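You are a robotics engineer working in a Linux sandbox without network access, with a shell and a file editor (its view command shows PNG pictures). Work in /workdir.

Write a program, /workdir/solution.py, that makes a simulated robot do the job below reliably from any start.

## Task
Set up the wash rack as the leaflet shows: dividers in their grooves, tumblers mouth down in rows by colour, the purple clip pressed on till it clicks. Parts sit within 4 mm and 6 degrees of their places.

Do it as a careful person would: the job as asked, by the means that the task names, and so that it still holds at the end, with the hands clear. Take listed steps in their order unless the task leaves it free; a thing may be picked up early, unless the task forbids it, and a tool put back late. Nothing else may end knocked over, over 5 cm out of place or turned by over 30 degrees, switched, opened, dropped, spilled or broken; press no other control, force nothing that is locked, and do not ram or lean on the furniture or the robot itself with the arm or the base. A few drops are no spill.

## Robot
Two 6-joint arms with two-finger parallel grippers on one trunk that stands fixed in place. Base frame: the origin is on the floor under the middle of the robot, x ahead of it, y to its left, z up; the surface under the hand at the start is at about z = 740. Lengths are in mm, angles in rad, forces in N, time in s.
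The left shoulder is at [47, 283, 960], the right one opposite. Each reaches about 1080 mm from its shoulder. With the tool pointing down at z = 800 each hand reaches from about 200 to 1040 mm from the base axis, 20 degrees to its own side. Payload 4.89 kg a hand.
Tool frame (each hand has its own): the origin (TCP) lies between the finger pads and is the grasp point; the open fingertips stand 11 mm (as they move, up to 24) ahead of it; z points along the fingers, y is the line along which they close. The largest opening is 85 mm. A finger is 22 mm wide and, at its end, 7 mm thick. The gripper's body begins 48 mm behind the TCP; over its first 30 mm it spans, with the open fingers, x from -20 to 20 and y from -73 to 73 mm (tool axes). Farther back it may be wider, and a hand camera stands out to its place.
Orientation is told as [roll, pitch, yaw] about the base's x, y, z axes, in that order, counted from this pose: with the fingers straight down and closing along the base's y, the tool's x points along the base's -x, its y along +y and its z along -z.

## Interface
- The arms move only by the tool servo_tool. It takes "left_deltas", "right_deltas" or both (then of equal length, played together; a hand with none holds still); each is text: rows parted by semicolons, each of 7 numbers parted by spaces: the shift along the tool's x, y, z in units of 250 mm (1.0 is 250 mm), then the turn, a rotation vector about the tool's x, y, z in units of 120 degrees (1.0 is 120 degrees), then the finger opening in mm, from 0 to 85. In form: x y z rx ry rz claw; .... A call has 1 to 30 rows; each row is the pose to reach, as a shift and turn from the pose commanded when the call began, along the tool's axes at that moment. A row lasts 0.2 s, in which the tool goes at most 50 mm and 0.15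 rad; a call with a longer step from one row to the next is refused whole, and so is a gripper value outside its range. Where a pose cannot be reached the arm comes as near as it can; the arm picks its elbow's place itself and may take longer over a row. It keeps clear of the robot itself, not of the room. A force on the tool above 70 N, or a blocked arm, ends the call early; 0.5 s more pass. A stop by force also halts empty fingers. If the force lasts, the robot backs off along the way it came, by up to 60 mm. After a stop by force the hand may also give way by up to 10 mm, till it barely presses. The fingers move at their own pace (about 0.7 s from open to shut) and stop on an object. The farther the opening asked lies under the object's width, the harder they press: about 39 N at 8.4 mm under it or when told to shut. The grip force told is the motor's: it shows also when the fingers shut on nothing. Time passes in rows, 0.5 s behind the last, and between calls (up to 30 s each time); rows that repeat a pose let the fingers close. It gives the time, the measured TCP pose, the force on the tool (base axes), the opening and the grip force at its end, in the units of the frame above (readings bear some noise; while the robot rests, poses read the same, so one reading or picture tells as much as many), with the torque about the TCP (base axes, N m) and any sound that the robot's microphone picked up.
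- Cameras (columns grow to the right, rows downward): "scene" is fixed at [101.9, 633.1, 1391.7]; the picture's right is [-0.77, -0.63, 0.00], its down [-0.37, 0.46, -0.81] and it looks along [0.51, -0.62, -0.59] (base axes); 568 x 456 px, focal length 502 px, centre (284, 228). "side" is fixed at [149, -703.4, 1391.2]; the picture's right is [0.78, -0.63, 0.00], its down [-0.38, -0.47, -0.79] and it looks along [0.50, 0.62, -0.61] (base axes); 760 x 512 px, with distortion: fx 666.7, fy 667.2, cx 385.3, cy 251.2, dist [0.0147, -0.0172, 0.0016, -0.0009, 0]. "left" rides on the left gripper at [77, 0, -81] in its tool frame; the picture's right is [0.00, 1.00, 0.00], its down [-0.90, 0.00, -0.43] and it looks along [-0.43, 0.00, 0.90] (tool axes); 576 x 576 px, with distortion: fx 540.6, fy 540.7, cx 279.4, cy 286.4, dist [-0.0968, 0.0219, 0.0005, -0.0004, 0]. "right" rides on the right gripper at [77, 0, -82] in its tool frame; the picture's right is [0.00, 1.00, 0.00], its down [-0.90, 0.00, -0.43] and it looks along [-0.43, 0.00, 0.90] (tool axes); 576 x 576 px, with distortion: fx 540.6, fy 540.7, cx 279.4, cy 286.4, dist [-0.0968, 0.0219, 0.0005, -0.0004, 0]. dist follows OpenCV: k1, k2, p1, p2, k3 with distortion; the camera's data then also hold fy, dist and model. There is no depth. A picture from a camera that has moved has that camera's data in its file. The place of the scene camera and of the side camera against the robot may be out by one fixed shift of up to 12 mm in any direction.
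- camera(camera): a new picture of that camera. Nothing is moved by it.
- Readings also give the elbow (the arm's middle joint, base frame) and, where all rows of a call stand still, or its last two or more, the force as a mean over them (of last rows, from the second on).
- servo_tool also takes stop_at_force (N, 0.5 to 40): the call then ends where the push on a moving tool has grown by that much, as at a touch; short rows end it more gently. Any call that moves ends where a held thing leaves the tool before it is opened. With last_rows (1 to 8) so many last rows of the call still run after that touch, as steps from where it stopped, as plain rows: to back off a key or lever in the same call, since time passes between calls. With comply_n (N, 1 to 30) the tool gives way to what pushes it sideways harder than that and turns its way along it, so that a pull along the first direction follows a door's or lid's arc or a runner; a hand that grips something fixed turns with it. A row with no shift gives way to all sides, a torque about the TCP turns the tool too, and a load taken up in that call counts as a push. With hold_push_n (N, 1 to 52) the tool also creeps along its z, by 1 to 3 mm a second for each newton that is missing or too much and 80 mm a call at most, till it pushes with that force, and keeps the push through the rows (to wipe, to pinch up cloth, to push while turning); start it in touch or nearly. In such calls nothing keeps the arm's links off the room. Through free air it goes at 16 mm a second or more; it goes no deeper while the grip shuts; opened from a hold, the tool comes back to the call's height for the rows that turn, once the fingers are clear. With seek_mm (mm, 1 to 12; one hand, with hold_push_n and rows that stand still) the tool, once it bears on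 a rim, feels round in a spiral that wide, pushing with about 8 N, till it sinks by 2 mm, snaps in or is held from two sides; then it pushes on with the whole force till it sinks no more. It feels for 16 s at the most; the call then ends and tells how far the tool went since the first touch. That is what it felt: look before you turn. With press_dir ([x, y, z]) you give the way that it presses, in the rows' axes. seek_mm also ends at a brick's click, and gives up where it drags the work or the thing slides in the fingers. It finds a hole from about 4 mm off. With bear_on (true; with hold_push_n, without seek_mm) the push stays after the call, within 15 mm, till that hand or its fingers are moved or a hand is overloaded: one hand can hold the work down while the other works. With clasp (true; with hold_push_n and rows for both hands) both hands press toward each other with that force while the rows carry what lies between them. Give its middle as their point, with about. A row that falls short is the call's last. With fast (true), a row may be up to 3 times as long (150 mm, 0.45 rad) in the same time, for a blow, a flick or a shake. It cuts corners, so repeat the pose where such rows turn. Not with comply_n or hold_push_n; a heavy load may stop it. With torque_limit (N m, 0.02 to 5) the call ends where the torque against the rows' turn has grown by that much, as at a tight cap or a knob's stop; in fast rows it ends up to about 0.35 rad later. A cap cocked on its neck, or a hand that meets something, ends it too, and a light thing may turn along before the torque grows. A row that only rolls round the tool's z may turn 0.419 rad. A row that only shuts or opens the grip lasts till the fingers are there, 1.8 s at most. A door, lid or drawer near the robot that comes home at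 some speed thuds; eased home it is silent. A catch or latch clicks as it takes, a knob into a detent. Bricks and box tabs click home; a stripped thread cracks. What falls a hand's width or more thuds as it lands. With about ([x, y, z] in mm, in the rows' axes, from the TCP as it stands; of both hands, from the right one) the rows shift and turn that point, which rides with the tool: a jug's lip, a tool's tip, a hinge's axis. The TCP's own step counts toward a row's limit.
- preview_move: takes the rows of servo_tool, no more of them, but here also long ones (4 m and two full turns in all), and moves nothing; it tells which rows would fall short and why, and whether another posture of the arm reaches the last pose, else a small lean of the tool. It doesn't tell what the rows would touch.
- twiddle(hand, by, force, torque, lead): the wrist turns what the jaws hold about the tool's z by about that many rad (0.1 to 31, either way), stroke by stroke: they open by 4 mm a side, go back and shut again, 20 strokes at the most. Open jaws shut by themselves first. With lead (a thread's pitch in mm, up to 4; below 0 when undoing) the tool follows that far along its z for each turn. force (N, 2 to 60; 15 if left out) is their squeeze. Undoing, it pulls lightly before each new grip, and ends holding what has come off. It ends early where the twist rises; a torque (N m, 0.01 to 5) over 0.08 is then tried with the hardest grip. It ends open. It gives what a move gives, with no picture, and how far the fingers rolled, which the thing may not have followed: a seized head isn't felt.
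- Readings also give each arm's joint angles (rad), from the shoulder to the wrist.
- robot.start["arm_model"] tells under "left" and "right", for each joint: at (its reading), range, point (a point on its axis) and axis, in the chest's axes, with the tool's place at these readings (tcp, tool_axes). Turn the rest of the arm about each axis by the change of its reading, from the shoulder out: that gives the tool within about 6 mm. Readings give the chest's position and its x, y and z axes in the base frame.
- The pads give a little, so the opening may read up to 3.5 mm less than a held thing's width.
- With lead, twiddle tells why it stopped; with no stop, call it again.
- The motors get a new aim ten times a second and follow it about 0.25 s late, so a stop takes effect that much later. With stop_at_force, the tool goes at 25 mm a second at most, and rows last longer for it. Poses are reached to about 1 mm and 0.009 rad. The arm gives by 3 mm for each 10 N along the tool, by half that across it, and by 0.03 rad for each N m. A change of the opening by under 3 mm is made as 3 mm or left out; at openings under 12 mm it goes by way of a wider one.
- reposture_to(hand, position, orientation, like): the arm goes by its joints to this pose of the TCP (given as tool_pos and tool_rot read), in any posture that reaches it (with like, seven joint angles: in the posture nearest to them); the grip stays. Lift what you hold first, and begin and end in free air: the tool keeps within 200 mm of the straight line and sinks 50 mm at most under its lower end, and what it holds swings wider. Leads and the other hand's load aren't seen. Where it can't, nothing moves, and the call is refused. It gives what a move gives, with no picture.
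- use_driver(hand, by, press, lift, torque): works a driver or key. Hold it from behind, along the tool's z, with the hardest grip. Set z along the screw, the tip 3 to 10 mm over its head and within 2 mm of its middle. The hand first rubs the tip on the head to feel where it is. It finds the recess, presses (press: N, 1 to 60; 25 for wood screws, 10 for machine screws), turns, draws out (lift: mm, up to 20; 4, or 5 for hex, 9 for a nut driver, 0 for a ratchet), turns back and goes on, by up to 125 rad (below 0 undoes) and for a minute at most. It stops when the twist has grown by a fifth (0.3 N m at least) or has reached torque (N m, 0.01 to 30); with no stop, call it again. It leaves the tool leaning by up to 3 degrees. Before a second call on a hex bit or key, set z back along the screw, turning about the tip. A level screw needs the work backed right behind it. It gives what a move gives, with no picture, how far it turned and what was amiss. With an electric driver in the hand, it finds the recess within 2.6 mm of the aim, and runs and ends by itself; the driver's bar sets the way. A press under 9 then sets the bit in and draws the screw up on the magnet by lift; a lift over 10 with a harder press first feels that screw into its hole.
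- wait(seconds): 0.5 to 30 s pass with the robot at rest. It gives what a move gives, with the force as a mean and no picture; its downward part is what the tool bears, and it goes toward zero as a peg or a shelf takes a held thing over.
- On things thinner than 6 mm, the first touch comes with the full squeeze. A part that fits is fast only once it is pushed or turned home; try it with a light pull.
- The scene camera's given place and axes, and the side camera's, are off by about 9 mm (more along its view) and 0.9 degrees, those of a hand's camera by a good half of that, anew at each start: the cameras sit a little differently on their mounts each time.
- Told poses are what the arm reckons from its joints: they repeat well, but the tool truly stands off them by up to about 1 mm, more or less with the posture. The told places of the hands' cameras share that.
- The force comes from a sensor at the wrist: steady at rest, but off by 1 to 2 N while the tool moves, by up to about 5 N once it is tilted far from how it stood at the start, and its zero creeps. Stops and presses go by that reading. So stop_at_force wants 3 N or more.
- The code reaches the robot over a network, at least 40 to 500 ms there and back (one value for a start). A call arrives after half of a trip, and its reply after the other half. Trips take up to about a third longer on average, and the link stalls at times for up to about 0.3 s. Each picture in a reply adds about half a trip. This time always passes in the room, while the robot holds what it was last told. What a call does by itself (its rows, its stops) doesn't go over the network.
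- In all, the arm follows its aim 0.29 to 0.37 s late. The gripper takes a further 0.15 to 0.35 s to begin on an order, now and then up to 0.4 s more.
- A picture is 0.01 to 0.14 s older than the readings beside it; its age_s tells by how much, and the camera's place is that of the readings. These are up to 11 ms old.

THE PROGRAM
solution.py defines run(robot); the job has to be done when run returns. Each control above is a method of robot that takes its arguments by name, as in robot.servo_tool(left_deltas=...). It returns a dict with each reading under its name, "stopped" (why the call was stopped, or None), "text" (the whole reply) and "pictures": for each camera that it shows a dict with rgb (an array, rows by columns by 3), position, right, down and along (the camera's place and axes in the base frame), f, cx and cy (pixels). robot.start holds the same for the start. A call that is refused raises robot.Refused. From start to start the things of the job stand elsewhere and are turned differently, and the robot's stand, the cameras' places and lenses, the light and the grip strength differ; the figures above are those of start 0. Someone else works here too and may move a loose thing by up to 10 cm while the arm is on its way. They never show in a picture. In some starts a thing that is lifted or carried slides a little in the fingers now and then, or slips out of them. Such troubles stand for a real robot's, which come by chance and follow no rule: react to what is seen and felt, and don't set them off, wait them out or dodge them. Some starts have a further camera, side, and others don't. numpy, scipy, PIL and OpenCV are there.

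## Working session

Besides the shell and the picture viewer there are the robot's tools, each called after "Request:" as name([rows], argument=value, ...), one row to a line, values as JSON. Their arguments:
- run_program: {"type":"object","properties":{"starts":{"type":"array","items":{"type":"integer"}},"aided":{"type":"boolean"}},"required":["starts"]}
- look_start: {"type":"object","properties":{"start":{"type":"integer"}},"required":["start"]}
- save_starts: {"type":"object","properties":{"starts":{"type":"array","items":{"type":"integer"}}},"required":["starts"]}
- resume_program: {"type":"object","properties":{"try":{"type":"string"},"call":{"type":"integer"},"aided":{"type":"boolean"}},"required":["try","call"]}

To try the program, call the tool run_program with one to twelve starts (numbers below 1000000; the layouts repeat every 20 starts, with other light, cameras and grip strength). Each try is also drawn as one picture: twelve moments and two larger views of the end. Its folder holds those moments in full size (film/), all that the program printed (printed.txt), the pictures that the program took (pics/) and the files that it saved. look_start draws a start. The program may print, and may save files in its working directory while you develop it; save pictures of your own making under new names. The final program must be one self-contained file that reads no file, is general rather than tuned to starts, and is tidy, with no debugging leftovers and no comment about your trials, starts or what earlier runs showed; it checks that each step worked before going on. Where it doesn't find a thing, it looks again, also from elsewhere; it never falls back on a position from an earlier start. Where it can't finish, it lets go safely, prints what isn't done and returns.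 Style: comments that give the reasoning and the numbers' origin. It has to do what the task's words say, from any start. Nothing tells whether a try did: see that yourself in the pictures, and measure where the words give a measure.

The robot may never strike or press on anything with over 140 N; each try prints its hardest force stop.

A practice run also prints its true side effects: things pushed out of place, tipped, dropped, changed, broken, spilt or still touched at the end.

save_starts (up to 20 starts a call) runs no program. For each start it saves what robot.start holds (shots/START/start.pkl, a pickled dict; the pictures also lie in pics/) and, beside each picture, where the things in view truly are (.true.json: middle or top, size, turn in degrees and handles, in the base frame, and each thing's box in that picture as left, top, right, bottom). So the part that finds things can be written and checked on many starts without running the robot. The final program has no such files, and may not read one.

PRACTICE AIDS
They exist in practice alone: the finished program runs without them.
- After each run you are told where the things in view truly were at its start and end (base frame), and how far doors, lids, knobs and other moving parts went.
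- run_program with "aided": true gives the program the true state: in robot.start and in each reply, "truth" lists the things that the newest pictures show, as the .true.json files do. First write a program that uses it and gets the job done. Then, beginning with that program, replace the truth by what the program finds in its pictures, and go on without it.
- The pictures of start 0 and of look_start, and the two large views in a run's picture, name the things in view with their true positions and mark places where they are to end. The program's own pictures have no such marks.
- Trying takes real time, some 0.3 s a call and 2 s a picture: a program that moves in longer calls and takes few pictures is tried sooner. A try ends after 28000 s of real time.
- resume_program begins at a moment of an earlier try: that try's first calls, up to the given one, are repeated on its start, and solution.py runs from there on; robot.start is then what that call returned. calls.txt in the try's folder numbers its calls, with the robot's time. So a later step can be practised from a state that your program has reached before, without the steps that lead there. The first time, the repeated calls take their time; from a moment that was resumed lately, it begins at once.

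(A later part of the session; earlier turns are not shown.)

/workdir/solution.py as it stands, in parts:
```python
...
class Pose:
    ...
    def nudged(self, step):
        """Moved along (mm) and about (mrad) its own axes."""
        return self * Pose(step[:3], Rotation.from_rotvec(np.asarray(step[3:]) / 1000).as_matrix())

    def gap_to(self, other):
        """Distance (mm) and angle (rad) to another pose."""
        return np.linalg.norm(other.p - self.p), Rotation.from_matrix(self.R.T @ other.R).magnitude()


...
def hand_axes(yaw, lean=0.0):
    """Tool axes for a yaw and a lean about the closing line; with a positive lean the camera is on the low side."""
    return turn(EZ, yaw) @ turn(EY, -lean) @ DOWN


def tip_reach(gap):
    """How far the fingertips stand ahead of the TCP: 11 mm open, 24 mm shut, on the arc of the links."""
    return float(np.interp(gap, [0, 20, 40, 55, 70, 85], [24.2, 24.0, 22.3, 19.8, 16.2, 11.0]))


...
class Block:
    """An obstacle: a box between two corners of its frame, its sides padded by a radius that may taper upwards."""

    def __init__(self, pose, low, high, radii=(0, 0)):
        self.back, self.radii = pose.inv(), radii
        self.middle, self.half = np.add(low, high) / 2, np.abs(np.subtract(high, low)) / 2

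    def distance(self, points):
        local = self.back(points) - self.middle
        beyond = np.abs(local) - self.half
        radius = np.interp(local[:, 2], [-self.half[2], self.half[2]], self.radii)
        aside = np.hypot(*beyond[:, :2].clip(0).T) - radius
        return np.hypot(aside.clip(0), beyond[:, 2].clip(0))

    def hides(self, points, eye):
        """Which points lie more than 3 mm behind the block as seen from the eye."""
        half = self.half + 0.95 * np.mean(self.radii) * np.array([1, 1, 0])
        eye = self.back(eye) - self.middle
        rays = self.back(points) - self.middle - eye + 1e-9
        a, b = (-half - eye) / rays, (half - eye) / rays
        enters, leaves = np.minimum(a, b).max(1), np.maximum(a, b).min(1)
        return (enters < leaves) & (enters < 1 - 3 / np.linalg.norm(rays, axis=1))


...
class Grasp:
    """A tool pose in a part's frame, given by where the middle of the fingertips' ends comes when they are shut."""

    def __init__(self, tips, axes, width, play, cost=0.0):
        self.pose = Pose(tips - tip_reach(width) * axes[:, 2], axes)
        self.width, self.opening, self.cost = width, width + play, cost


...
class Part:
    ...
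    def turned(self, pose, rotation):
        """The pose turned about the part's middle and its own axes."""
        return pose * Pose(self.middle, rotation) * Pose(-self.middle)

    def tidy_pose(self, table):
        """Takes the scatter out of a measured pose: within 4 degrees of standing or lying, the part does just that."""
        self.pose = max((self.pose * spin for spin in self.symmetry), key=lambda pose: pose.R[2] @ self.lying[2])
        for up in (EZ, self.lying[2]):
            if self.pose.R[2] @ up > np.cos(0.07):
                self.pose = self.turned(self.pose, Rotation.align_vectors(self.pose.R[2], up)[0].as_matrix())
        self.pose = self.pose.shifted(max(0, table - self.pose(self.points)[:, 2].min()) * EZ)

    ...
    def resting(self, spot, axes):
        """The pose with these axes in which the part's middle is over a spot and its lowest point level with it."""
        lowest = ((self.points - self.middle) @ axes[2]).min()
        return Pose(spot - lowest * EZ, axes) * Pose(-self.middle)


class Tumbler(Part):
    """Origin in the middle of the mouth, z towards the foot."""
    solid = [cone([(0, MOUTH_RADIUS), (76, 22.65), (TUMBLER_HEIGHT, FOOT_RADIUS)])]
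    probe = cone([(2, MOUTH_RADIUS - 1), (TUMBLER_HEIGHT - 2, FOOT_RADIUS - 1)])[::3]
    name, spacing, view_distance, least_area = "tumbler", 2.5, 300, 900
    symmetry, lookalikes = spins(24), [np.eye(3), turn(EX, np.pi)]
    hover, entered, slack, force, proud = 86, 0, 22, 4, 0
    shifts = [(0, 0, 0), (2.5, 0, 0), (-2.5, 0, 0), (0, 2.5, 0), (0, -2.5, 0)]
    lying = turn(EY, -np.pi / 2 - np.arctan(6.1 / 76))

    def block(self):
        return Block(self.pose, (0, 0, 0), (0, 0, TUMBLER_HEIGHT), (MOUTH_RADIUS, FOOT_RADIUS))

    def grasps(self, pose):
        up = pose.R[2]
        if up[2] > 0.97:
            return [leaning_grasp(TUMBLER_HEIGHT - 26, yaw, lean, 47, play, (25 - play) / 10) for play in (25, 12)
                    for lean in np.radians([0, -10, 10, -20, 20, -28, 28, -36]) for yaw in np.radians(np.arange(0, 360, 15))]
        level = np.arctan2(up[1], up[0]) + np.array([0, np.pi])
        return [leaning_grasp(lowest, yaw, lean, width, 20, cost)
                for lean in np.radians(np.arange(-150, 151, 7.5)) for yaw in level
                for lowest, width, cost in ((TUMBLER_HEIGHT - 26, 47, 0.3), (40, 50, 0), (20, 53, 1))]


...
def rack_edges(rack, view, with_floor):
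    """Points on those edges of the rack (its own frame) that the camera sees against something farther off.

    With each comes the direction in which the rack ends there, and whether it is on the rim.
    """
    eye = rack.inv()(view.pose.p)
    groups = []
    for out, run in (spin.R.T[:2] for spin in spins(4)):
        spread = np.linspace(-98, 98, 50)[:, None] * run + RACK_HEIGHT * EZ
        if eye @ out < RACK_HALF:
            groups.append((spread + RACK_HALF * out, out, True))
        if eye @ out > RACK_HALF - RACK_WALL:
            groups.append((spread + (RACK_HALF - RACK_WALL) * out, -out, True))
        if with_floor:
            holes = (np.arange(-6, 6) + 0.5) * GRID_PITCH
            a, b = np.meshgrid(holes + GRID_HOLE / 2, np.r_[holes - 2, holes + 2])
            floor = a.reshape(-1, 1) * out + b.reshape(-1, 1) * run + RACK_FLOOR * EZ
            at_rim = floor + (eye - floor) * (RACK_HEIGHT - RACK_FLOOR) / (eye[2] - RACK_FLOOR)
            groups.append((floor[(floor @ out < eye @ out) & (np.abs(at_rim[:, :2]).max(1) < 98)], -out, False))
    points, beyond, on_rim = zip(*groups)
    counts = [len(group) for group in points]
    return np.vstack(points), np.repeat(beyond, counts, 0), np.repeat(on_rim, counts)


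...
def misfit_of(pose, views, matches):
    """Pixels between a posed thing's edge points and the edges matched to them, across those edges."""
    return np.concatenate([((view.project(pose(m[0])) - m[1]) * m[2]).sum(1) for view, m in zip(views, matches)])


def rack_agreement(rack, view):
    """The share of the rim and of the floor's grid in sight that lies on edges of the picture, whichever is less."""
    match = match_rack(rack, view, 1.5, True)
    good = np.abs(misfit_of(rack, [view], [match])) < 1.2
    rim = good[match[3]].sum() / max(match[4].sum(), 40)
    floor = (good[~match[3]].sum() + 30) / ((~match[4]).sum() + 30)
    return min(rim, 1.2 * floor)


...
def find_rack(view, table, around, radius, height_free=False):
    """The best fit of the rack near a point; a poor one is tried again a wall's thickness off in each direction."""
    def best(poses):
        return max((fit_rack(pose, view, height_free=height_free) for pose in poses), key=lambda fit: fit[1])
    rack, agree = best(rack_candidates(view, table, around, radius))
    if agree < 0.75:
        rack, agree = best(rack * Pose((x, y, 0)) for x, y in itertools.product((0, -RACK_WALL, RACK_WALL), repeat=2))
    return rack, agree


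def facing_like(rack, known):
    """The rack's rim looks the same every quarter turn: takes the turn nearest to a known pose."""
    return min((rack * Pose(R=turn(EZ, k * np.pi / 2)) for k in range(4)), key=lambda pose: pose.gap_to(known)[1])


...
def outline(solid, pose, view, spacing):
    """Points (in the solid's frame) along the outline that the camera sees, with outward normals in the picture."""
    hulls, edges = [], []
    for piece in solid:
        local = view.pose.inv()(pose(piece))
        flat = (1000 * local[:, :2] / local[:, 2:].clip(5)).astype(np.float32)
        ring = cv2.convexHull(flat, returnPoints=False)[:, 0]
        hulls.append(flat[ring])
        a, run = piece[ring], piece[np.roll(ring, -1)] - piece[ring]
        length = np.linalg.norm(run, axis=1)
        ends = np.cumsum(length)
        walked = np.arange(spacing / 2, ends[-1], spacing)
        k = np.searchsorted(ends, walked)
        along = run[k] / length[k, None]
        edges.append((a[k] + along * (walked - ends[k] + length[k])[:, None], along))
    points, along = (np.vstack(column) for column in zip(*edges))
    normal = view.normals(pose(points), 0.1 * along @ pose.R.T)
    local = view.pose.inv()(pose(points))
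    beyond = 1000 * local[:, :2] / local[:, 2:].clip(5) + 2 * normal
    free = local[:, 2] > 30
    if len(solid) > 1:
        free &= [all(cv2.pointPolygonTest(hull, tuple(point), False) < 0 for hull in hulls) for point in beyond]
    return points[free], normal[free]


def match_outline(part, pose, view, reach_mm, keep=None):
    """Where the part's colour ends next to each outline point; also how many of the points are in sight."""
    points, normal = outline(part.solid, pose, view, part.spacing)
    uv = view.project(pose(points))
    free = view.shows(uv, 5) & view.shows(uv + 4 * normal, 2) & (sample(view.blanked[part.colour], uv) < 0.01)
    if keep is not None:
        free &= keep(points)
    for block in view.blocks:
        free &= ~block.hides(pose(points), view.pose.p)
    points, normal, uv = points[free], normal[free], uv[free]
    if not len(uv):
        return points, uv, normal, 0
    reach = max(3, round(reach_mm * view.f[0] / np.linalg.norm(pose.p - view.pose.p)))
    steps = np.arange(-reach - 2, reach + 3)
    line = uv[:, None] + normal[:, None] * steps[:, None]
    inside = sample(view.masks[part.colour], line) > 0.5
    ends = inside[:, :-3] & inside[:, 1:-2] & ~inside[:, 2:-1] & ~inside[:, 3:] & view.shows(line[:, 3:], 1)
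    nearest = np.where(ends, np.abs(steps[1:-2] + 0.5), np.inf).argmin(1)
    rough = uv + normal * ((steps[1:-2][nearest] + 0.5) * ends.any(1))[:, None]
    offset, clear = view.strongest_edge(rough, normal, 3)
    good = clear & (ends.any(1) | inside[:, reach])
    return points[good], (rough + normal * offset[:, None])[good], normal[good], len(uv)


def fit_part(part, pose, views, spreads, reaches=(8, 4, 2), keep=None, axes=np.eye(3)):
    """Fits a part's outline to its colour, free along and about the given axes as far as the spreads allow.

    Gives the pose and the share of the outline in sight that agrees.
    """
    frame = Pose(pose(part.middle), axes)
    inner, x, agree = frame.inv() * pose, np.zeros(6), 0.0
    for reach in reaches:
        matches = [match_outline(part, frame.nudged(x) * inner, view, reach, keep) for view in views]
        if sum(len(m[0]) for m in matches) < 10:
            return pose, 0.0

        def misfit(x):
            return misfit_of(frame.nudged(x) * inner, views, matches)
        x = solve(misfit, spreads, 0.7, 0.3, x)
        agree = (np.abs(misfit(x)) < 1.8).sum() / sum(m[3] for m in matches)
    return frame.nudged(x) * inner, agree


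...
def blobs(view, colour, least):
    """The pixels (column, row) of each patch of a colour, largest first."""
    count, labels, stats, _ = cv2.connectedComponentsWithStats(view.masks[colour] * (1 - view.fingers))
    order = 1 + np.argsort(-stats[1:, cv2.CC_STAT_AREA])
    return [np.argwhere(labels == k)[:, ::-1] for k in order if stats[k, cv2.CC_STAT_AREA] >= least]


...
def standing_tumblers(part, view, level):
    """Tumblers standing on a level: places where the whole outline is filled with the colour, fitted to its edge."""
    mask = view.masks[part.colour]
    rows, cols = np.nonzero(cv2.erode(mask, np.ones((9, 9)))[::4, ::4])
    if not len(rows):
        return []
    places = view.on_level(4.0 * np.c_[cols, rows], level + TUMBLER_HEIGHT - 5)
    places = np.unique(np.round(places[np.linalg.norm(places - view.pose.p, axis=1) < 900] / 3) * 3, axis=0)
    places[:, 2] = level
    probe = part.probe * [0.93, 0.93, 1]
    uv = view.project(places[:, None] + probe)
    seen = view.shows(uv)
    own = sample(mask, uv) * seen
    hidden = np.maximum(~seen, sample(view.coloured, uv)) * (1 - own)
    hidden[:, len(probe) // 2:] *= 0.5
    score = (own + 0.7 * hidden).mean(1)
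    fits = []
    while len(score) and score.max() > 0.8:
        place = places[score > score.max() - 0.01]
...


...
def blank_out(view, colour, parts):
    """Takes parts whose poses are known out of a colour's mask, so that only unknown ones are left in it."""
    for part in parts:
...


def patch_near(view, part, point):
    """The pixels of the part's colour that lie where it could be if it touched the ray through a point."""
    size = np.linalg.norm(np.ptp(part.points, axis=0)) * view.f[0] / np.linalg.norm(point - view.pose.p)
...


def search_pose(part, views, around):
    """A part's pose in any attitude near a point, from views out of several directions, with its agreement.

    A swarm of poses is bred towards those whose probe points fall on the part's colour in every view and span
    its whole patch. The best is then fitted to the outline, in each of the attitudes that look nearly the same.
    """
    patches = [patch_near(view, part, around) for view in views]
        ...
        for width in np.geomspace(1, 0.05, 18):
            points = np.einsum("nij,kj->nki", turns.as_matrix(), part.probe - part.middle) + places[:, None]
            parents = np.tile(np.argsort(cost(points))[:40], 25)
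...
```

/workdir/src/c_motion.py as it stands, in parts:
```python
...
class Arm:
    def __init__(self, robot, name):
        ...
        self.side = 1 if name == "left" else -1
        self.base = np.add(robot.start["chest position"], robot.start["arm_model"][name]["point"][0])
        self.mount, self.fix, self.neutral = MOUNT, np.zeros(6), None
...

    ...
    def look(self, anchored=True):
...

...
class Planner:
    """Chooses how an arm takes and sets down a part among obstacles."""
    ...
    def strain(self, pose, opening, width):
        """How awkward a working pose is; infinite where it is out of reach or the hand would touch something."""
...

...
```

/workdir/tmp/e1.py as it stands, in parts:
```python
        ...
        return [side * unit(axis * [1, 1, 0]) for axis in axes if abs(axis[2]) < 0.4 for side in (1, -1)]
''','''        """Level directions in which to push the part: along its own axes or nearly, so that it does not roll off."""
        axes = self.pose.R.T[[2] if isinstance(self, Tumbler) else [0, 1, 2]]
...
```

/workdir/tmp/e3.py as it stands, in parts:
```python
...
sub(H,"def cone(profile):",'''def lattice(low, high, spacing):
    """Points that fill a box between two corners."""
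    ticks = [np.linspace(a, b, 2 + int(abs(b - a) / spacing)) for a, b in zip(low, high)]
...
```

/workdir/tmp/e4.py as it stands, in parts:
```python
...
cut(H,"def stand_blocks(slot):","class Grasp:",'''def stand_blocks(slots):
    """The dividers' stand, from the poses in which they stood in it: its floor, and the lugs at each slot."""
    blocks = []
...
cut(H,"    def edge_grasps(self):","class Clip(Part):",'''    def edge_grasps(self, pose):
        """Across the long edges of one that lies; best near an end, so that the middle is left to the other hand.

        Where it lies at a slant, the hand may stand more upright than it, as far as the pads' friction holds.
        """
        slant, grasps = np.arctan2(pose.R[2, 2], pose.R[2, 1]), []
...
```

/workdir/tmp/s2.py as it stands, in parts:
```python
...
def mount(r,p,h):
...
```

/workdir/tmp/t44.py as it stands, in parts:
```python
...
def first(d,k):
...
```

```bash
cd /workdir && sed -n 300,600p src/d_job.py; cat tmp/hook.py
```

```text
    def adopt(self, part):
        """Counts a part that was found sitting in a place of its own as seated there."""
        for place in PLACES:
            if place.colour == part.colour and place not in self.seated:
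                offset = (self.rack * place.pose).inv() * part.pose
                turned = min(offset.gap_to(spin)[1] for spin in part.symmetry) * (len(part.symmetry) == 2)
                if (np.hypot(*offset.p[:2]) < 2.5 and -3 < offset.p[2] < 2.5 + part.proud
                        and offset.R[2, 2] > np.cos(0.07) and turned < 0.07):
                    self.loose.remove(part)
                    self.seated[place] = part
                    return True
        return False

    def shift(self, part, goals):
        """Sets a loose part down in one of some poses on the table; tells whether there was a way to."""
        for arm in self.arms_for(part.colour, part.centre):
            planner = Planner(arm, self.blocks(part))
            plan = planner.carry(part, part.pose, goals(planner))
            if plan:
                cost, grasp, goal = plan
                dbg('shift', part.colour, round(cost, 2), (part.pose * grasp.pose).R[:, 2], (goal * grasp.pose).R[:, 2], goal.p, goal.R[2])
                self.take(arm, part, grasp)
                self.set_down(arm, goal)
                self.forget(part, goal(part.middle))
                return True
        return False

    def stand_up(self, part):
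        """Stands a fallen part on a bare spot; where no grasp allows that, lays it down the right way round first."""
        spots = self.free_spots(part, np.ptp(part.points[:, 2]) / 2 + 20)[:10]
        standing = [part.resting(spot, spin.R) for spot in spots for spin in spins(12)]
        lying = [part.resting(spot, spin.R @ part.lying) for spot in spots[:5] for spin in spins(8)]
        as_it_is = [part.resting(spot, spin.R @ part.pose.R) for spot in spots[:3] for spin in spins(4)]
        return (self.shift(part, lambda planner: standing)
                or self.shift(part, lambda planner: [pose for pose in lying if planner.carry(part, pose, standing)])
                or self.in_rack(part.centre) and self.shift(part, lambda planner: as_it_is))

    def hand_over(self, part, place):
        """Lifts a lying divider by its long edges; the other hand takes it by its faces and puts it in its place."""
        giver, taker = self.arms_for(part.colour, part.centre)
        for giver, taker in ((giver, taker), (taker, giver)):
            # Tilted half way, the divider is taken from above by both hands, which stand square to each other.
            axes = turn(EZ, np.pi * (taker is self.left)) @ turn(EX, np.pi / 4)
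            meeting = Pose((650, self.rack.p[1], giver.table + 200), axes)
            first = Planner(giver, self.blocks(part)).carry(part, part.pose, [meeting], part.edge_grasps(part.pose))
            if first is None:
                continue
            apart = [grasp for grasp in part.grasps(meeting) if abs(grasp.pose.p[0] - first[1].pose.p[0]) > 65]
            second = Planner(taker, self.blocks(part)).carry(part, meeting, self.goals(part, place), apart)
            if second:
                dbg('hand over', giver.name, first[0], first[1].pose.p, first[1].opening, second[0], second[1].pose.p)
                self.take(giver, part, first[1])
                giver.travel(meeting * giver.held.inv())
                part.pose = giver.pose * giver.held
                self.loose.append(part)
                self.take(taker, part, second[1])
                taker.source = second[2]
                giver.release()
                self.insert(self.use(taker), place, second[2])
                return True
        return False

    def can_take(self, part, pose, blocks):
        grasps = part.grasps(pose) + (part.edge_grasps(pose) if isinstance(part, Divider) else [])
        return any(Planner(arm, blocks).picks(pose, grasps) for arm in (self.left, self.right))

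    def make_room(self, stray):
        """For a part that cannot be taken: moves a tumbler away from it, or else pushes the part into the open."""
        near = [part for part in self.loose if isinstance(part, Tumbler) and part.upright and part is not stray
                and np.linalg.norm(part.centre - stray.centre) < 160]
        for part in sorted(near, key=lambda part: np.linalg.norm(part.centre - stray.centre)):
            goals = [Pose(spot, part.pose.R) for spot in self.free_spots(part, 50) if np.linalg.norm(spot - stray.centre) > 170]
            if self.shift(part, lambda planner: goals[:4]):
                return
        blocks, moves = self.blocks(stray), []
        bulk = stray.pose(lattice(stray.points.min(0), stray.points.max(0), 7))
        bulk = bulk[stray.block().distance(bulk) < 0.1]
        farthest = max(bulk[:, 0].max(), self.rack.p[0] + LEAFLET_BEHIND)

        def room(move):
            return np.min([block.distance(bulk + move) for block in blocks], axis=0)
        for distance, way in itertools.product((35, 60, 100, 150), stray.ways()):
            # A part may graze something on its way: it is then turned aside.
            buried = [(room(along * way) == 0).mean() for along in range(0, distance + 10, 10)]
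            if (max(buried) < buried[0] + 0.02 and self.on_table(stray.centre + distance * way, 30)
                    and bulk[:, 0].max() + distance * way[0] <= farthest):
                moves.append(distance * way)
        # Best is a short push into the open and towards the robot, after which the part can be taken.
        # Any other may still make a leaning part fall flat, or bring it to where a second push will do.
        moves.sort(key=lambda move: np.linalg.norm(move) / 20 + move[0] / 30 - room(move).clip(0, 40).mean())
        sure = (move for move in moves if self.can_take(stray, stray.pose.shifted(move), blocks))
        for move in itertools.chain(sure, moves):
            # A push that has left the part where it was is not made again.
            mark = np.r_[stray.centre, move]
            if all(np.linalg.norm(mark - made) > 8 for made in self.pushes) and self.push(stray, move):
                self.pushes.append(mark)
                return
        raise Mislaid(stray, stray.centre, "cannot be taken where it lies")

    def push(self, part, move):
        """Pushes a part along with the shut fingertips; tells whether the hand had room for that."""
        way, distance = unit(move), np.linalg.norm(move)
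        heights, (points, pads) = part.pose(part.points)[:, 2], hand_points(0, 0)
        # From behind; a flat part with no room there is pressed on and dragged, as the pads grip better than it.
        holds = [(part.centre[2] - depth, False, -depth / 10) for depth in (14, 7, 1, -5) if depth > -np.ptp(heights) / 4]
        holds += [(min(heights.max() + 2, part.centre[2] + 9), True, 3)] * int(np.ptp(heights) < 32)
        options, backs = [], np.arange(130, 0, -2)[:, None, None] * way
        for arm in (self.left, self.right):
            planner, out = Planner(arm, self.blocks(part)), unit((part.centre - arm.base) * [1, 1, 0])
            for lean, spin, (height, drags, cost) in itertools.product((0, 0.25, 0.5), spins(4), holds):
                axes = turn(np.cross(out, EZ), lean) @ spin.R @ hand_axes(np.arctan2(way[1], way[0]))
                tips = np.r_[part.centre[:2], max(height, arm.table + 0.5) + np.abs(axes[2, :2]) @ (11, 7)]
                start = Pose(tips - tip_reach(0) * axes[:, 2], axes)
                if not drags:
                    # Even 2.5 mm higher, the fingers have to meet the part; they start 7 mm short of it.
                    fingers = start(points[pads == 0]) + 2.5 * EZ - backs
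                    gaps = part.block().distance(np.vstack(fingers)).reshape(len(backs), -1).min(1)
                    if gaps.min() > 0:
                        continue
                    start = start.shifted(-backs[np.argmax(gaps < 7), 0])
                path = [start.shifted(along * way) for along in np.linspace(0, distance + 6, 6)]
                options.append((cost + max(planner.strain(pose, 0, 0) for pose in path), arm, path, drags))
        strain, arm, path, drags = min(options, key=lambda option: option[0], default=[np.inf] * 4)
        if strain == np.inf:
            return False
        dbg('push', way, distance, arm.name, strain, path[0].p, drags)
        self.use(arm).travel(path[0].shifted(60 * EZ), 0)
        arm.feel(path[0].shifted(-15 * drags * EZ), 4)
        end = arm.pose.shifted(path[-1].p - path[0].p)
        if drags:
            arm.play([arm.pose] * 4 + arm.line(arm.pose, end, 5), hold_push_n=8, press_dir=(-arm.pose.R[2]).tolist())
        else:
            arm.feel(end, 6)
            arm.move(arm.pose.shifted(-8 * way))
        arm.move(arm.pose.shifted(60 * EZ), step=15)
        self.forget(part, part.centre + move)
        return True

    def take(self, arm, part, grasp):
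        """Makes sure of a part's pose from just above it, grips it and lifts it clear."""
        target = part.pose * grasp.pose
        eye, keep = target.shifted(60 * way_in(target)), None
        if isinstance(part, Divider) and part.upright:
            axes = hand_axes(np.arctan2(-target.R[1, 0], -target.R[0, 0]), -0.26)
            high = Pose(part.centre + 45 * unit(target.R[:, 0] * [1, 1, 0]) + 275 * EZ - axes @ arm.mount.p, axes)
            eye, keep = high if arm.reaches(high) else eye, above(40)
        self.use(arm).travel(eye, grasp.opening)
        view = arm.look()
        view.blocks = self.blocks(part)
        blank_out(view, part.colour, self.seated.values())
        spreads, axes = [3, 3, 1, 0, 0, 20], np.eye(3)
        edge_on = grasp.width < 10 and not part.upright
        if part.upright:
            spreads = [10, 10, 1, 0, 0, 100 * (len(part.symmetry) == 2)]
        elif edge_on:
            # A divider seen edge-on shows only how far it is off across its faces; what it leans on may even hide it.
            spreads, axes = [0, 6, 0, 30, 0, 100], part.pose.R
        pose, agree = fit_part(part, part.pose, [view], spreads, (6, 3, 1.5), keep, axes)
        dbg('aim', pose.p - part.pose.p, round(agree, 2))
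        if agree > 0.45:
            part.pose, target = pose, pose * grasp.pose
        elif not edge_on:
            raise Mislaid(part, part.centre, "is not where it was")
        arm.settle(target.shifted(40 * way_in(target)))
        blocked = arm.feel(target, 5) and arm.pose.gap_to(target)[0] > 2.5
        if not blocked:
            arm.grip(0)
        if blocked or abs(arm.gap - grasp.width) > 3.6:
            arm.hindered.append(target)
            arm.grip(grasp.opening)
            arm.move(target.shifted(60 * way_in(target)), step=15)
            raise Mislaid(part, part.centre, "could not be reached round" if blocked else "was not between the fingers")
        miss = arm.pose.inv() * target
        miss = Pose(miss.p * [1, 0, 1], turn(EY, Rotation.from_matrix(miss.R).as_rotvec()[1]))
        arm.part, arm.grasp, arm.held, arm.source = part, grasp, miss * grasp.pose.inv(), part.pose
        self.loose.remove(part)
        arm.move(*arm.lifted(arm.pose), step=12)

    def set_down(self, arm, pose):
        """Lowers the held part until it bears on something at about this pose, and lets go."""
        target = pose * arm.held.inv()
        arm.travel(target.shifted(arm.part.hover * EZ))
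        arm.feel(target.shifted(-4 * EZ), 4)
        arm.release()

    def insert(self, arm, place, goal):
        """Carries the held part over its place (at the pose goal), feels it in, lets go and checks how it sits."""
        part, goal = arm.part, self.rack.inv() * goal

        def at(height, aside=np.zeros(3)):
            return self.rack * goal.shifted(aside + height * EZ) * arm.held.inv()
        arm.travel(*arm.lifted(at(0)))
        view = arm.look()
        if not isinstance(part, Divider):
            seen, agree = fit_part(part, view.tool * arm.held, [view], [6, 0.5, 6, 10, 150, 10], axes=view.tool.R)
            seen = view.tool.inv() * seen
            dbg('in hand', seen.p - arm.held.p, np.degrees(Rotation.from_matrix(seen.R @ arm.held.R.T).as_rotvec()), round(agree, 2))
            if agree > 0.45:
                arm.held = seen
        if not self.renew_rack(arm, view):
            self.see_rack(arm)
            if not arm.reaches(at(0), at(100)):
                raise Trouble("the rack has been moved out of this grasp's reach")
            arm.travel(*arm.lifted(at(0)))
        for shift in part.shifts:
            aside = place.entry + goal.R @ shift
            if arm.pose.p[2] > at(part.hover + 3).p[2]:
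                arm.feel(at(part.hover, aside), 5)
            arm.settle(at(part.hover, aside))
            if aside.any() and isinstance(part, Tumbler) and not arm.feel(at(25, aside), 5):
                aside = np.zeros(3)
            arm.feel(at(-2, aside), part.force)
            left = arm.pose.p[2] - at(0).p[2]
            if 2.5 < left < part.entered:
                arm.feel(at(-2, aside), 16)
                left = arm.pose.p[2] - at(0).p[2]
            dbg('seat', shift, (self.rack.inv()(arm.pose.p) - self.rack.inv()(at(0).p)))
            if left < part.slack:
                arm.release()
                self.seated[place], arm.hindered = part, []
                return self.inspect(arm)
            arm.move(at(part.hover, aside), step=12)
        raise Trouble(f"the {part.colour} {part.name} does not go in")

    def inspect(self, arm):
        """Checks the seated parts of the latest kind from above."""
        view = self.see_rack(arm)
        latest = self.parts()[-1]
        for part in reversed([part for part in self.seated.values() if type(part) is type(latest)]):
            view.blocks, top = self.blocks(part), above(part.points[:, 2].max() - 13)
            spreads = [5, 5, 0.5 if isinstance(part, Tumbler) else 3, 0, 0, 0]
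            pose, agree = fit_part(part, part.pose, [view], spreads, (5, 3, 2), top, self.rack.R)
            offset = self.rack.R.T @ (pose.p - part.pose.p)
            dbg('placed' if part is latest else '  earlier', part.colour, offset, round(agree, 2))
            if agree < (0.5 if part is latest else 0.25) or np.hypot(*offset[:2]) > 3 or offset[2] > 3.5 + part.proud:
                raise Mislaid(part, part.centre, "does not sit in its place")

    def press_clip(self):
        """Presses the clip home with the shut fingertips and listens for the click."""
        clip = self.seated[CLIP_PLACE]
        top, options = self.rack(CLIP_PLACE.pose(CLIP_HALF * EZ)), []
        for rank, arm in enumerate((self.left, self.right)):
            planner, out = Planner(arm, self.blocks(clip)), unit((top - arm.base) * [1, 1, 0])
            for lean, spin in itertools.product(np.radians([0, 8, 16, 24, 32]), spins(4)):
                axes = turn(np.cross(out, EZ), lean) @ self.rack.R @ spin.R @ DOWN
                edge = axes[:, :2] @ (np.array([11, 7]) * np.clip(-8 * axes[2, :2], -1, 1))
                pose = Pose(top - edge - tip_reach(0) * axes[:, 2], axes)
                options.append((planner.strain(pose, 0, 0) + 3 * rank + 0.3 * abs(axes[:, 0] @ self.rack.R[:, 0]), arm, pose))
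        strain, arm, pose = min(options, key=lambda option: option[0])
        if strain == np.inf:
            raise Trouble("the clip is out of reach")
        self.use(arm).travel(pose.shifted(25 * EZ), 0)
        arm.settle(pose.shifted(20 * EZ))
        touched = arm.feel(pose.shifted(-3 * EZ), 5, 3)
        heard = arm.reply["text"]
        dbg('touch', touched, arm.pose.p - pose.p)
        for force in (36, 50):
            if touched and "snap" not in heard:
                arm.play([arm.pose] * 8, hold_push_n=force, press_dir=(-arm.pose.R[2]).tolist())
                heard += arm.reply["text"]
                dbg('pressed', arm.pose.p - pose.p)
        arm.move(pose.shifted(40 * EZ), step=15)
        self.inspect(arm)
        if "snap" not in heard:
            raise Trouble("the clip has not clicked")
        self.clicked = True


def run(robot):
    job, tries, troubles = Job(robot), collections.Counter(), collections.Counter()
    # A step may take several rounds, as when fallen parts are stood up first; the same trouble five times ends the work.
    while (step := job.next_step()) and tries[step] < 25 and max(troubles.values(), default=0) < 5:
        tries[step] += 1
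        try:
            step[0](*step[1:])
        except Trouble as trouble:
            print("Trouble:", trouble)
            dbg('TROUBLE', trouble)
            troubles[step, str(trouble)] += 1
            job.recover(trouble)
    for arm in (job.left, job.right):
        try:
            arm.travel(arm.rest, 85)
        except Trouble as trouble:
            print("Trouble:", trouble)
    undone = [f"{place.colour} {KINDS[place.colour].name}" for place in PLACES if place not in job.seated]
    undone += [] if job.clicked else ["the clip's click"]
    print("Not done: " + ", ".join(undone) if undone else "The rack is set up.")

import pickle, traceback
np.set_printoptions(precision=2, suppress=True, linewidth=170)
_run = run
LOG = []
class _Spy:
    def __init__(s, robot):
        s._r = robot; s.start = dict(robot.start, arm_model={'left':{'point':[[60,420,0]]},'right':{'point':[[60,-420,0]]}}) if 'arm_model' not in robot.start else robot.start; s.Refused = robot.Refused; s.n = 0; s.last = {k: v for k, v in robot.start.items() if k not in ('pictures', 'arm_model')}; s.f = open('trace.txt', 'w', buffering=1); s.g = open('log2.pkl', 'wb'); s.k = 0
    def __getattr__(s, name):
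        def call(**kw):
            r = getattr(s._r, name)(**kw); s.n += 1
            if name == 'camera':
                p = dict(r['pictures'][kw['camera']]); p['rgb'] = cv2.imencode('.png', p['rgb'])[1]
                LOG.append(0); pickle.dump((s.last, p, kw['camera'], s.n), s.g); s.g.flush(); print(s.n, 'PIC', len(LOG) - 1, kw['camera'], file=s.f)
            elif 'time_s' in r:
                s.last = r; h = 'left' if 'left_deltas' in kw else 'right'
                extra = [l for l in r['text'].split('\n') if not l.startswith(('left_', 'right_', 'time_s', 'chest', 'left joints', 'right joints'))]
                print(s.n, r['time_s'], name[:5], h[0], r[h + '_tool_pos'], r[h + '_tool_rot'], 'F', r[h + '_force'], 'gap', r[h + '_finger_gap'], r[h + '_grasp_force'], {k: v for k, v in kw.items() if 'deltas' not in k} or '', extra or '', file=s.f)
            return r
        return call
FITS = []
_fit = fit_part
def fit_part(part, pose, views, *a, **k):
    r = _fit(part, pose, views, *a, **k)
    FITS.append((len(LOG) - 1, len(views), part.colour, (pose.p, pose.R), (r[0].p, r[0].R), r[1]))
    return r
STATES = {}
def _pp(P): return (P.p.tolist(), P.R.tolist())
def get_state(J):
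    J.parts()
    part = lambda q: (q.colour, _pp(q.pose), q.standing)
    return dict(rack=_pp(J.rack), loose=[part(q) for q in J.loose], seated={PLACES.index(k): part(q) for k, q in J.seated.items()},
                slots=[_pp(q) for q in J.slots], footing=np.array(J.footing).tolist(), clicked=J.clicked, mislaid=J.mislaid and (J.mislaid[0], J.mislaid[1].tolist()),
                arms={a.name: (a.fix.tolist(), a.neutral.tolist(), float(a.table), float(a.opening), _pp(a.mount)) for a in (J.left, J.right)})
def set_state(J, S):
    def part(t):
        q = KINDS[t[0]](t[0], Pose(*t[1])); q.standing = t[2]; return q
    J.rack = Pose(*S['rack']); J.loose = [part(t) for t in S['loose']]; J.seated = {PLACES[k]: part(t) for k, t in S['seated'].items()}
    J.slots = [Pose(*q) for q in S['slots']]; J.footing = list(np.array(S['footing'])); J.clicked = S['clicked']; J.mislaid = S['mislaid'] and (S['mislaid'][0], np.array(S['mislaid'][1]))
    for a in (J.left, J.right): f, n, a.table, a.opening, *m = S['arms'][a.name]; a.mount = Pose(*m[0]) if m else MOUNT; a.fix = np.array(f); a.neutral = np.array(n, np.float32)
_next = Job.next_step
def _next_step(J):
    if not J.footing and 'RESUME' in globals():
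        set_state(J, RESUME)
        for a in (J.left, J.right): dbg('cal', a.name, a.fix, J.rack.p)
    if J.footing: STATES[J.left.robot.n] = get_state(J); print('   = STATE', J.left.robot.n, file=J.left.robot.f)
    return _next(J)
Job.next_step = _next_step
def run(robot):
    spy = _Spy(robot)
    if 'RESUME' in globals(): spy.n = RESUME['n']
    global dbg
    def dbg(*a): print('   #', *a, file=spy.f)
    try: _run(spy)
    except Exception: print(traceback.format_exc()[-900:]); print(traceback.format_exc(), file=spy.f)
```

```bash
cd /workdir && cp -r src tmp/src_bak_025 && cat > src/a_head.py <<'EOF'
"""Sets up the wash rack as its leaflet shows: four dividers, the purple clip, then three rows of tumblers.

Seeing:   Only the hand cameras are used. Each is calibrated on its own fingers and on the rack. Every thing is then
          found by fitting the outline of its known shape to the picture.
Planning: For each part the grasp is chosen that suits both where it is and where it has to go, and that keeps the
          hand clear of all else on the table.
Doing:    A part is taken after a last look from close by, goes in by feel and is then checked from above.
Trouble:  A step that fails is begun anew from a fresh look. A part that was moved or has slipped is searched for in
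          any attitude, and is stood up, pushed free or passed from hand to hand as its way of lying asks for.

Lengths are in mm, angles in rad, forces in N. The sizes of the things are measured from close pictures of the hand
cameras, those of the hand come from the robot's description and such pictures, those of the arm from its arm_model.
"""
import collections
import contextlib
import copy
import functools
import itertools

import cv2
import numpy as np
from scipy.spatial.transform import Rotation

# ------------------------------------------------------------------------------------------------------------ Geometry

EX, EY, EZ = np.eye(3)
DOWN = np.diag([-1.0, 1.0, -1.0])  # the tool's axes at zero roll, pitch and yaw


def unit(v):
    return np.asarray(v, float) / np.linalg.norm(v)


def turn(axis, angle):
    return Rotation.from_rotvec(unit(axis) * angle).as_matrix()


class Pose:
    """A rigid frame: origin p and axes R (as columns). Called on points, it takes them into the outer frame."""

    def __init__(self, p=(0, 0, 0), R=np.eye(3)):
        self.p, self.R = np.array(p, float), np.array(R, float)

    def __mul__(self, other):
        return Pose(self(other.p), self.R @ other.R)

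    def __call__(self, points):
        return np.asarray(points, float) @ self.R.T + self.p

    def inv(self):
        return Pose(-self.R.T @ self.p, self.R.T)

    def shifted(self, by):
        return Pose(self.p + by, self.R)

    def nudged(self, step):
        """Moved along (mm) and about (mrad) its own axes."""
        return self * Pose(step[:3], Rotation.from_rotvec(np.asarray(step[3:]) / 1000).as_matrix())

    def gap_to(self, other):
        """Distance (mm) and angle (rad) to another pose."""
        return np.linalg.norm(other.p - self.p), Rotation.from_matrix(self.R.T @ other.R).magnitude()


def spins(count):
    """Evenly spaced turns about z."""
    return [Pose(R=turn(EZ, 2 * np.pi * k / count)) for k in range(count)]


def hand_axes(yaw, lean=0.0):
    """Tool axes for a yaw and a lean about the closing line; with a positive lean the camera is on the low side."""
    return turn(EZ, yaw) @ turn(EY, -lean) @ DOWN


def box(x0, x1, y0, y1, z0, z1):
    """The corners of a box."""
    return np.array(list(itertools.product((x0, x1), (y0, y1), (z0, z1))), float)


def cone(profile):
    """Points round a solid of revolution, given as pairs of height and radius."""
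    angles = np.linspace(0, 2 * np.pi, 48, endpoint=False)
    return np.array([(r * np.cos(a), r * np.sin(a), z) for z, r in profile for a in angles])


def lattice(low, high, spacing):
    """Points that fill a box between two corners."""
    ticks = [np.linspace(a, b, 2 + int(abs(b - a) / spacing)) for a, b in zip(low, high)]
    return np.array(list(itertools.product(*ticks)))


class Block:
    """An obstacle: a box between two corners of its frame, its sides padded by a radius that may taper upwards."""

    def __init__(self, pose, low, high, radii=(0, 0)):
        self.back, self.radii = pose.inv(), radii
        self.middle, self.half = np.add(low, high) / 2, np.abs(np.subtract(high, low)) / 2

    def distance(self, points):
        """How far each point is from the block; 0 inside."""
        local = self.back(points) - self.middle
        beyond = np.abs(local) - self.half
        radius = np.interp(local[:, 2], [-self.half[2], self.half[2]], self.radii)
        aside = np.hypot(*beyond[:, :2].clip(0).T) - radius
        return np.hypot(aside.clip(0), beyond[:, 2].clip(0))

    def hides(self, points, eye):
        """Which points lie behind the block as seen from the eye; 3 mm are allowed for things that touch it."""
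        half = self.half + 0.95 * np.mean(self.radii) * np.array([1, 1, 0])
        eye = self.back(eye) - self.middle
        rays = self.back(points) - self.middle - eye + 1e-9
        a, b = (-half - eye) / rays, (half - eye) / rays
        enters, leaves = np.minimum(a, b).max(1), np.maximum(a, b).min(1)
        return (enters < leaves) & (enters < 1 - 3 / np.linalg.norm(rays, axis=1))


# ---------------------------------------------------------------------------------------------------------- The things

TABLE_GUESS = 740.0  # from the robot's description; calibrating the cameras gives the true height

# The rack is a square tray with a grid for a floor. Its frame is on the table under its middle, x towards the clip.
RACK_HALF, RACK_WALL, RACK_HEIGHT, RACK_FLOOR = 109.0, 6.0, 62.0, 5.7
GRID_PITCH, GRID_HOLE = 15.75, 9.7
GROOVE = 35.0  # the grooves lie this far to either side of each wall's middle
NUB = 24.0  # and the two white nubs this far, on top of the clip's wall

TUMBLER_HEIGHT, MOUTH_RADIUS, FOOT_RADIUS = 86.0, 28.75, 21.67
DIVIDER_HALF, DIVIDER_HEIGHT = 101.5, 52.0
STAND_FLOOR = 6.5  # the dividers wait on edge in a stand with a floor this thick
CLIP_HALF = 18.0  # half the clip's height; pressed home, its middle is level with the rim


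def rack_blocks(rack):
    """The rack's four walls, its nubs and its floor."""
    inner = RACK_HALF - RACK_WALL
    return ([Block(rack * spin, (inner, -RACK_HALF, 0), (RACK_HALF, RACK_HALF, RACK_HEIGHT)) for spin in spins(4)]
            + [Block(rack, (inner, y - 3.5, RACK_HEIGHT), (RACK_HALF, y + 3.5, RACK_HEIGHT + 6)) for y in (-NUB, NUB)]
            + [Block(rack, (-inner, -inner, 0), (inner, inner, RACK_FLOOR))])


def stand_blocks(slots):
    """The dividers' stand, from the poses in which they stood in it: its floor, and the lugs at each slot."""
    blocks = []
    for slot in slots:
        beside = [y for _, y, _ in slot.inv()([other.p for other in slots]) if abs(y) < 60]
        blocks += [Block(slot, (-90, min(beside) - 13, -STAND_FLOOR), (90, max(beside) + 13, 0)),
                   *(Block(slot, (66 * side, -8, 0), (83 * side, 8, 15)) for side in (-1, 1))]
    return blocks


def tip_reach(gap):
    """How far the fingertips stand ahead of the TCP: 11 mm open, 24 mm shut, on the arc of the links."""
    return float(np.interp(gap, [0, 20, 40, 55, 70, 85], [24.2, 24.0, 22.3, 19.8, 16.2, 11.0]))


class Grasp:
    """A tool pose in a part's frame, given by where the middle of the fingertips' ends comes when they are shut.

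    The fingers come with an opening that is wider than the part by some play. The cost ranks a poorer grasp, on the
    scale of Planner.strain.
    """

    def __init__(self, tips, axes, width, play, cost=0.0):
        self.pose = Pose(tips - tip_reach(width) * axes[:, 2], axes)
        self.width, self.opening, self.cost = width, width + play, cost


def leaning_grasp(lowest, yaw, lean, width, play, cost=0.0):
    """A grasp whose pads (22 mm square) lie across the part's z axis and reach down to the height lowest."""
    axes = hand_axes(yaw, lean)
    pad = (lowest + 11 * (abs(np.cos(lean)) + abs(np.sin(lean)))) * EZ
    return Grasp(pad + 11 * axes[:, 2], axes, width, play, cost)


class Part:
    """A part, with the pose in which it was last seen. It is "standing" as long as it is as it was laid out.

    Each kind tells, in its own frame (z is up once the part is in its place):
    solid          convex pieces that make up its shape
    probe          a few points well inside its outline
    symmetry       turns after which it is the same; lookalikes: turns after which it looks nearly so
    lying          its axes when it has fallen over
    spacing        how finely its outline is followed
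    view_distance  from how far off it fits well into a picture
    least_area     how many pixels of it are worth a closer look
    hover          how high above its place it is just clear of the rack
    force          at what force it has met something on its way in
    entered        how far above its place it is already guided, so that a firmer push is safe
    slack          how far above its place it may be let go, as it then drops home by itself
    proud          how far above its place it stops until it is pressed
    shifts         where else to try when it does not go in, in steps of about its play
    """

    def __init__(self, colour, pose=None):
        self.colour, self.pose, self.standing = colour, pose, False
        self.points = np.vstack(self.solid)
        self.middle = (self.points.min(0) + self.points.max(0)) / 2

    @property
    def centre(self):
        return self.pose(self.middle)

    @property
    def upright(self):
        """The right way up, within 14 degrees."""
        return self.pose.R[2, 2] > 0.97

    def block(self):
        return Block(self.pose, self.points.min(0), self.points.max(0))

    def turned(self, pose, rotation):
        """The pose turned about the part's middle and its own axes."""
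        return pose * Pose(self.middle, rotation) * Pose(-self.middle)

    def tidy_pose(self, table):
        """Takes the scatter out of a measured pose: within 4 degrees of standing or lying, the part does just that."""
        self.pose = max((self.pose * spin for spin in self.symmetry), key=lambda pose: pose.R[2] @ self.lying[2])
        for up in (EZ, self.lying[2]):
            if self.pose.R[2] @ up > np.cos(0.07):
                self.pose = self.turned(self.pose, Rotation.align_vectors(self.pose.R[2], up)[0].as_matrix())
        self.pose = self.pose.shifted(max(0, table - self.pose(self.points)[:, 2].min()) * EZ)

    def ways(self):
        """Level directions in which to push the part: along its own axes or nearly, so that it does not roll off."""
        axes = self.pose.R.T[[2] if isinstance(self, Tumbler) else [0, 1, 2]]
        skews = (0,) if isinstance(self, Divider) else (0, -0.45, 0.45)
        return [turn(EZ, skew) @ unit(side * axis * [1, 1, 0]) for skew in skews
                for axis in axes if abs(axis[2]) < 0.7 for side in (1, -1)]

    def resting(self, spot, axes):
        """The pose with these axes in which the part's middle is over a spot and its lowest point level with it."""
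        lowest = ((self.points - self.middle) @ axes[2]).min()
        return Pose(spot - lowest * EZ, axes) * Pose(-self.middle)


class Tumbler(Part):
    """Origin in the middle of the mouth, z towards the foot."""
    name = "tumbler"
    solid = [cone([(0, MOUTH_RADIUS), (76, 22.65), (TUMBLER_HEIGHT, FOOT_RADIUS)])]
    probe = cone([(2, MOUTH_RADIUS - 1), (TUMBLER_HEIGHT - 2, FOOT_RADIUS - 1)])[::3]
    symmetry, lookalikes = spins(24), [np.eye(3), turn(EX, np.pi)]
    lying = turn(EY, -np.pi / 2 - np.arctan(6.1 / 76))  # on its tapered side
    spacing, view_distance, least_area = 2.5, 300, 900
    hover, force, entered, slack, proud = 86, 4, 0, 22, 0
    shifts = [(0, 0, 0), (2.5, 0, 0), (-2.5, 0, 0), (0, 2.5, 0), (0, -2.5, 0)]

    def grasps(self, pose):
        """Mouth down, by its top 26 mm, which stay above the rack's rim. Lying, with the closing line level."""
        up = pose.R[2]
        if up[2] > 0.97:
            leans, yaws = np.radians([0, -10, 10, -20, 20, -28, 28, -36]), np.radians(np.arange(0, 360, 15))
            return [leaning_grasp(TUMBLER_HEIGHT - 26, yaw, lean, 47, play, (25 - play) / 10)
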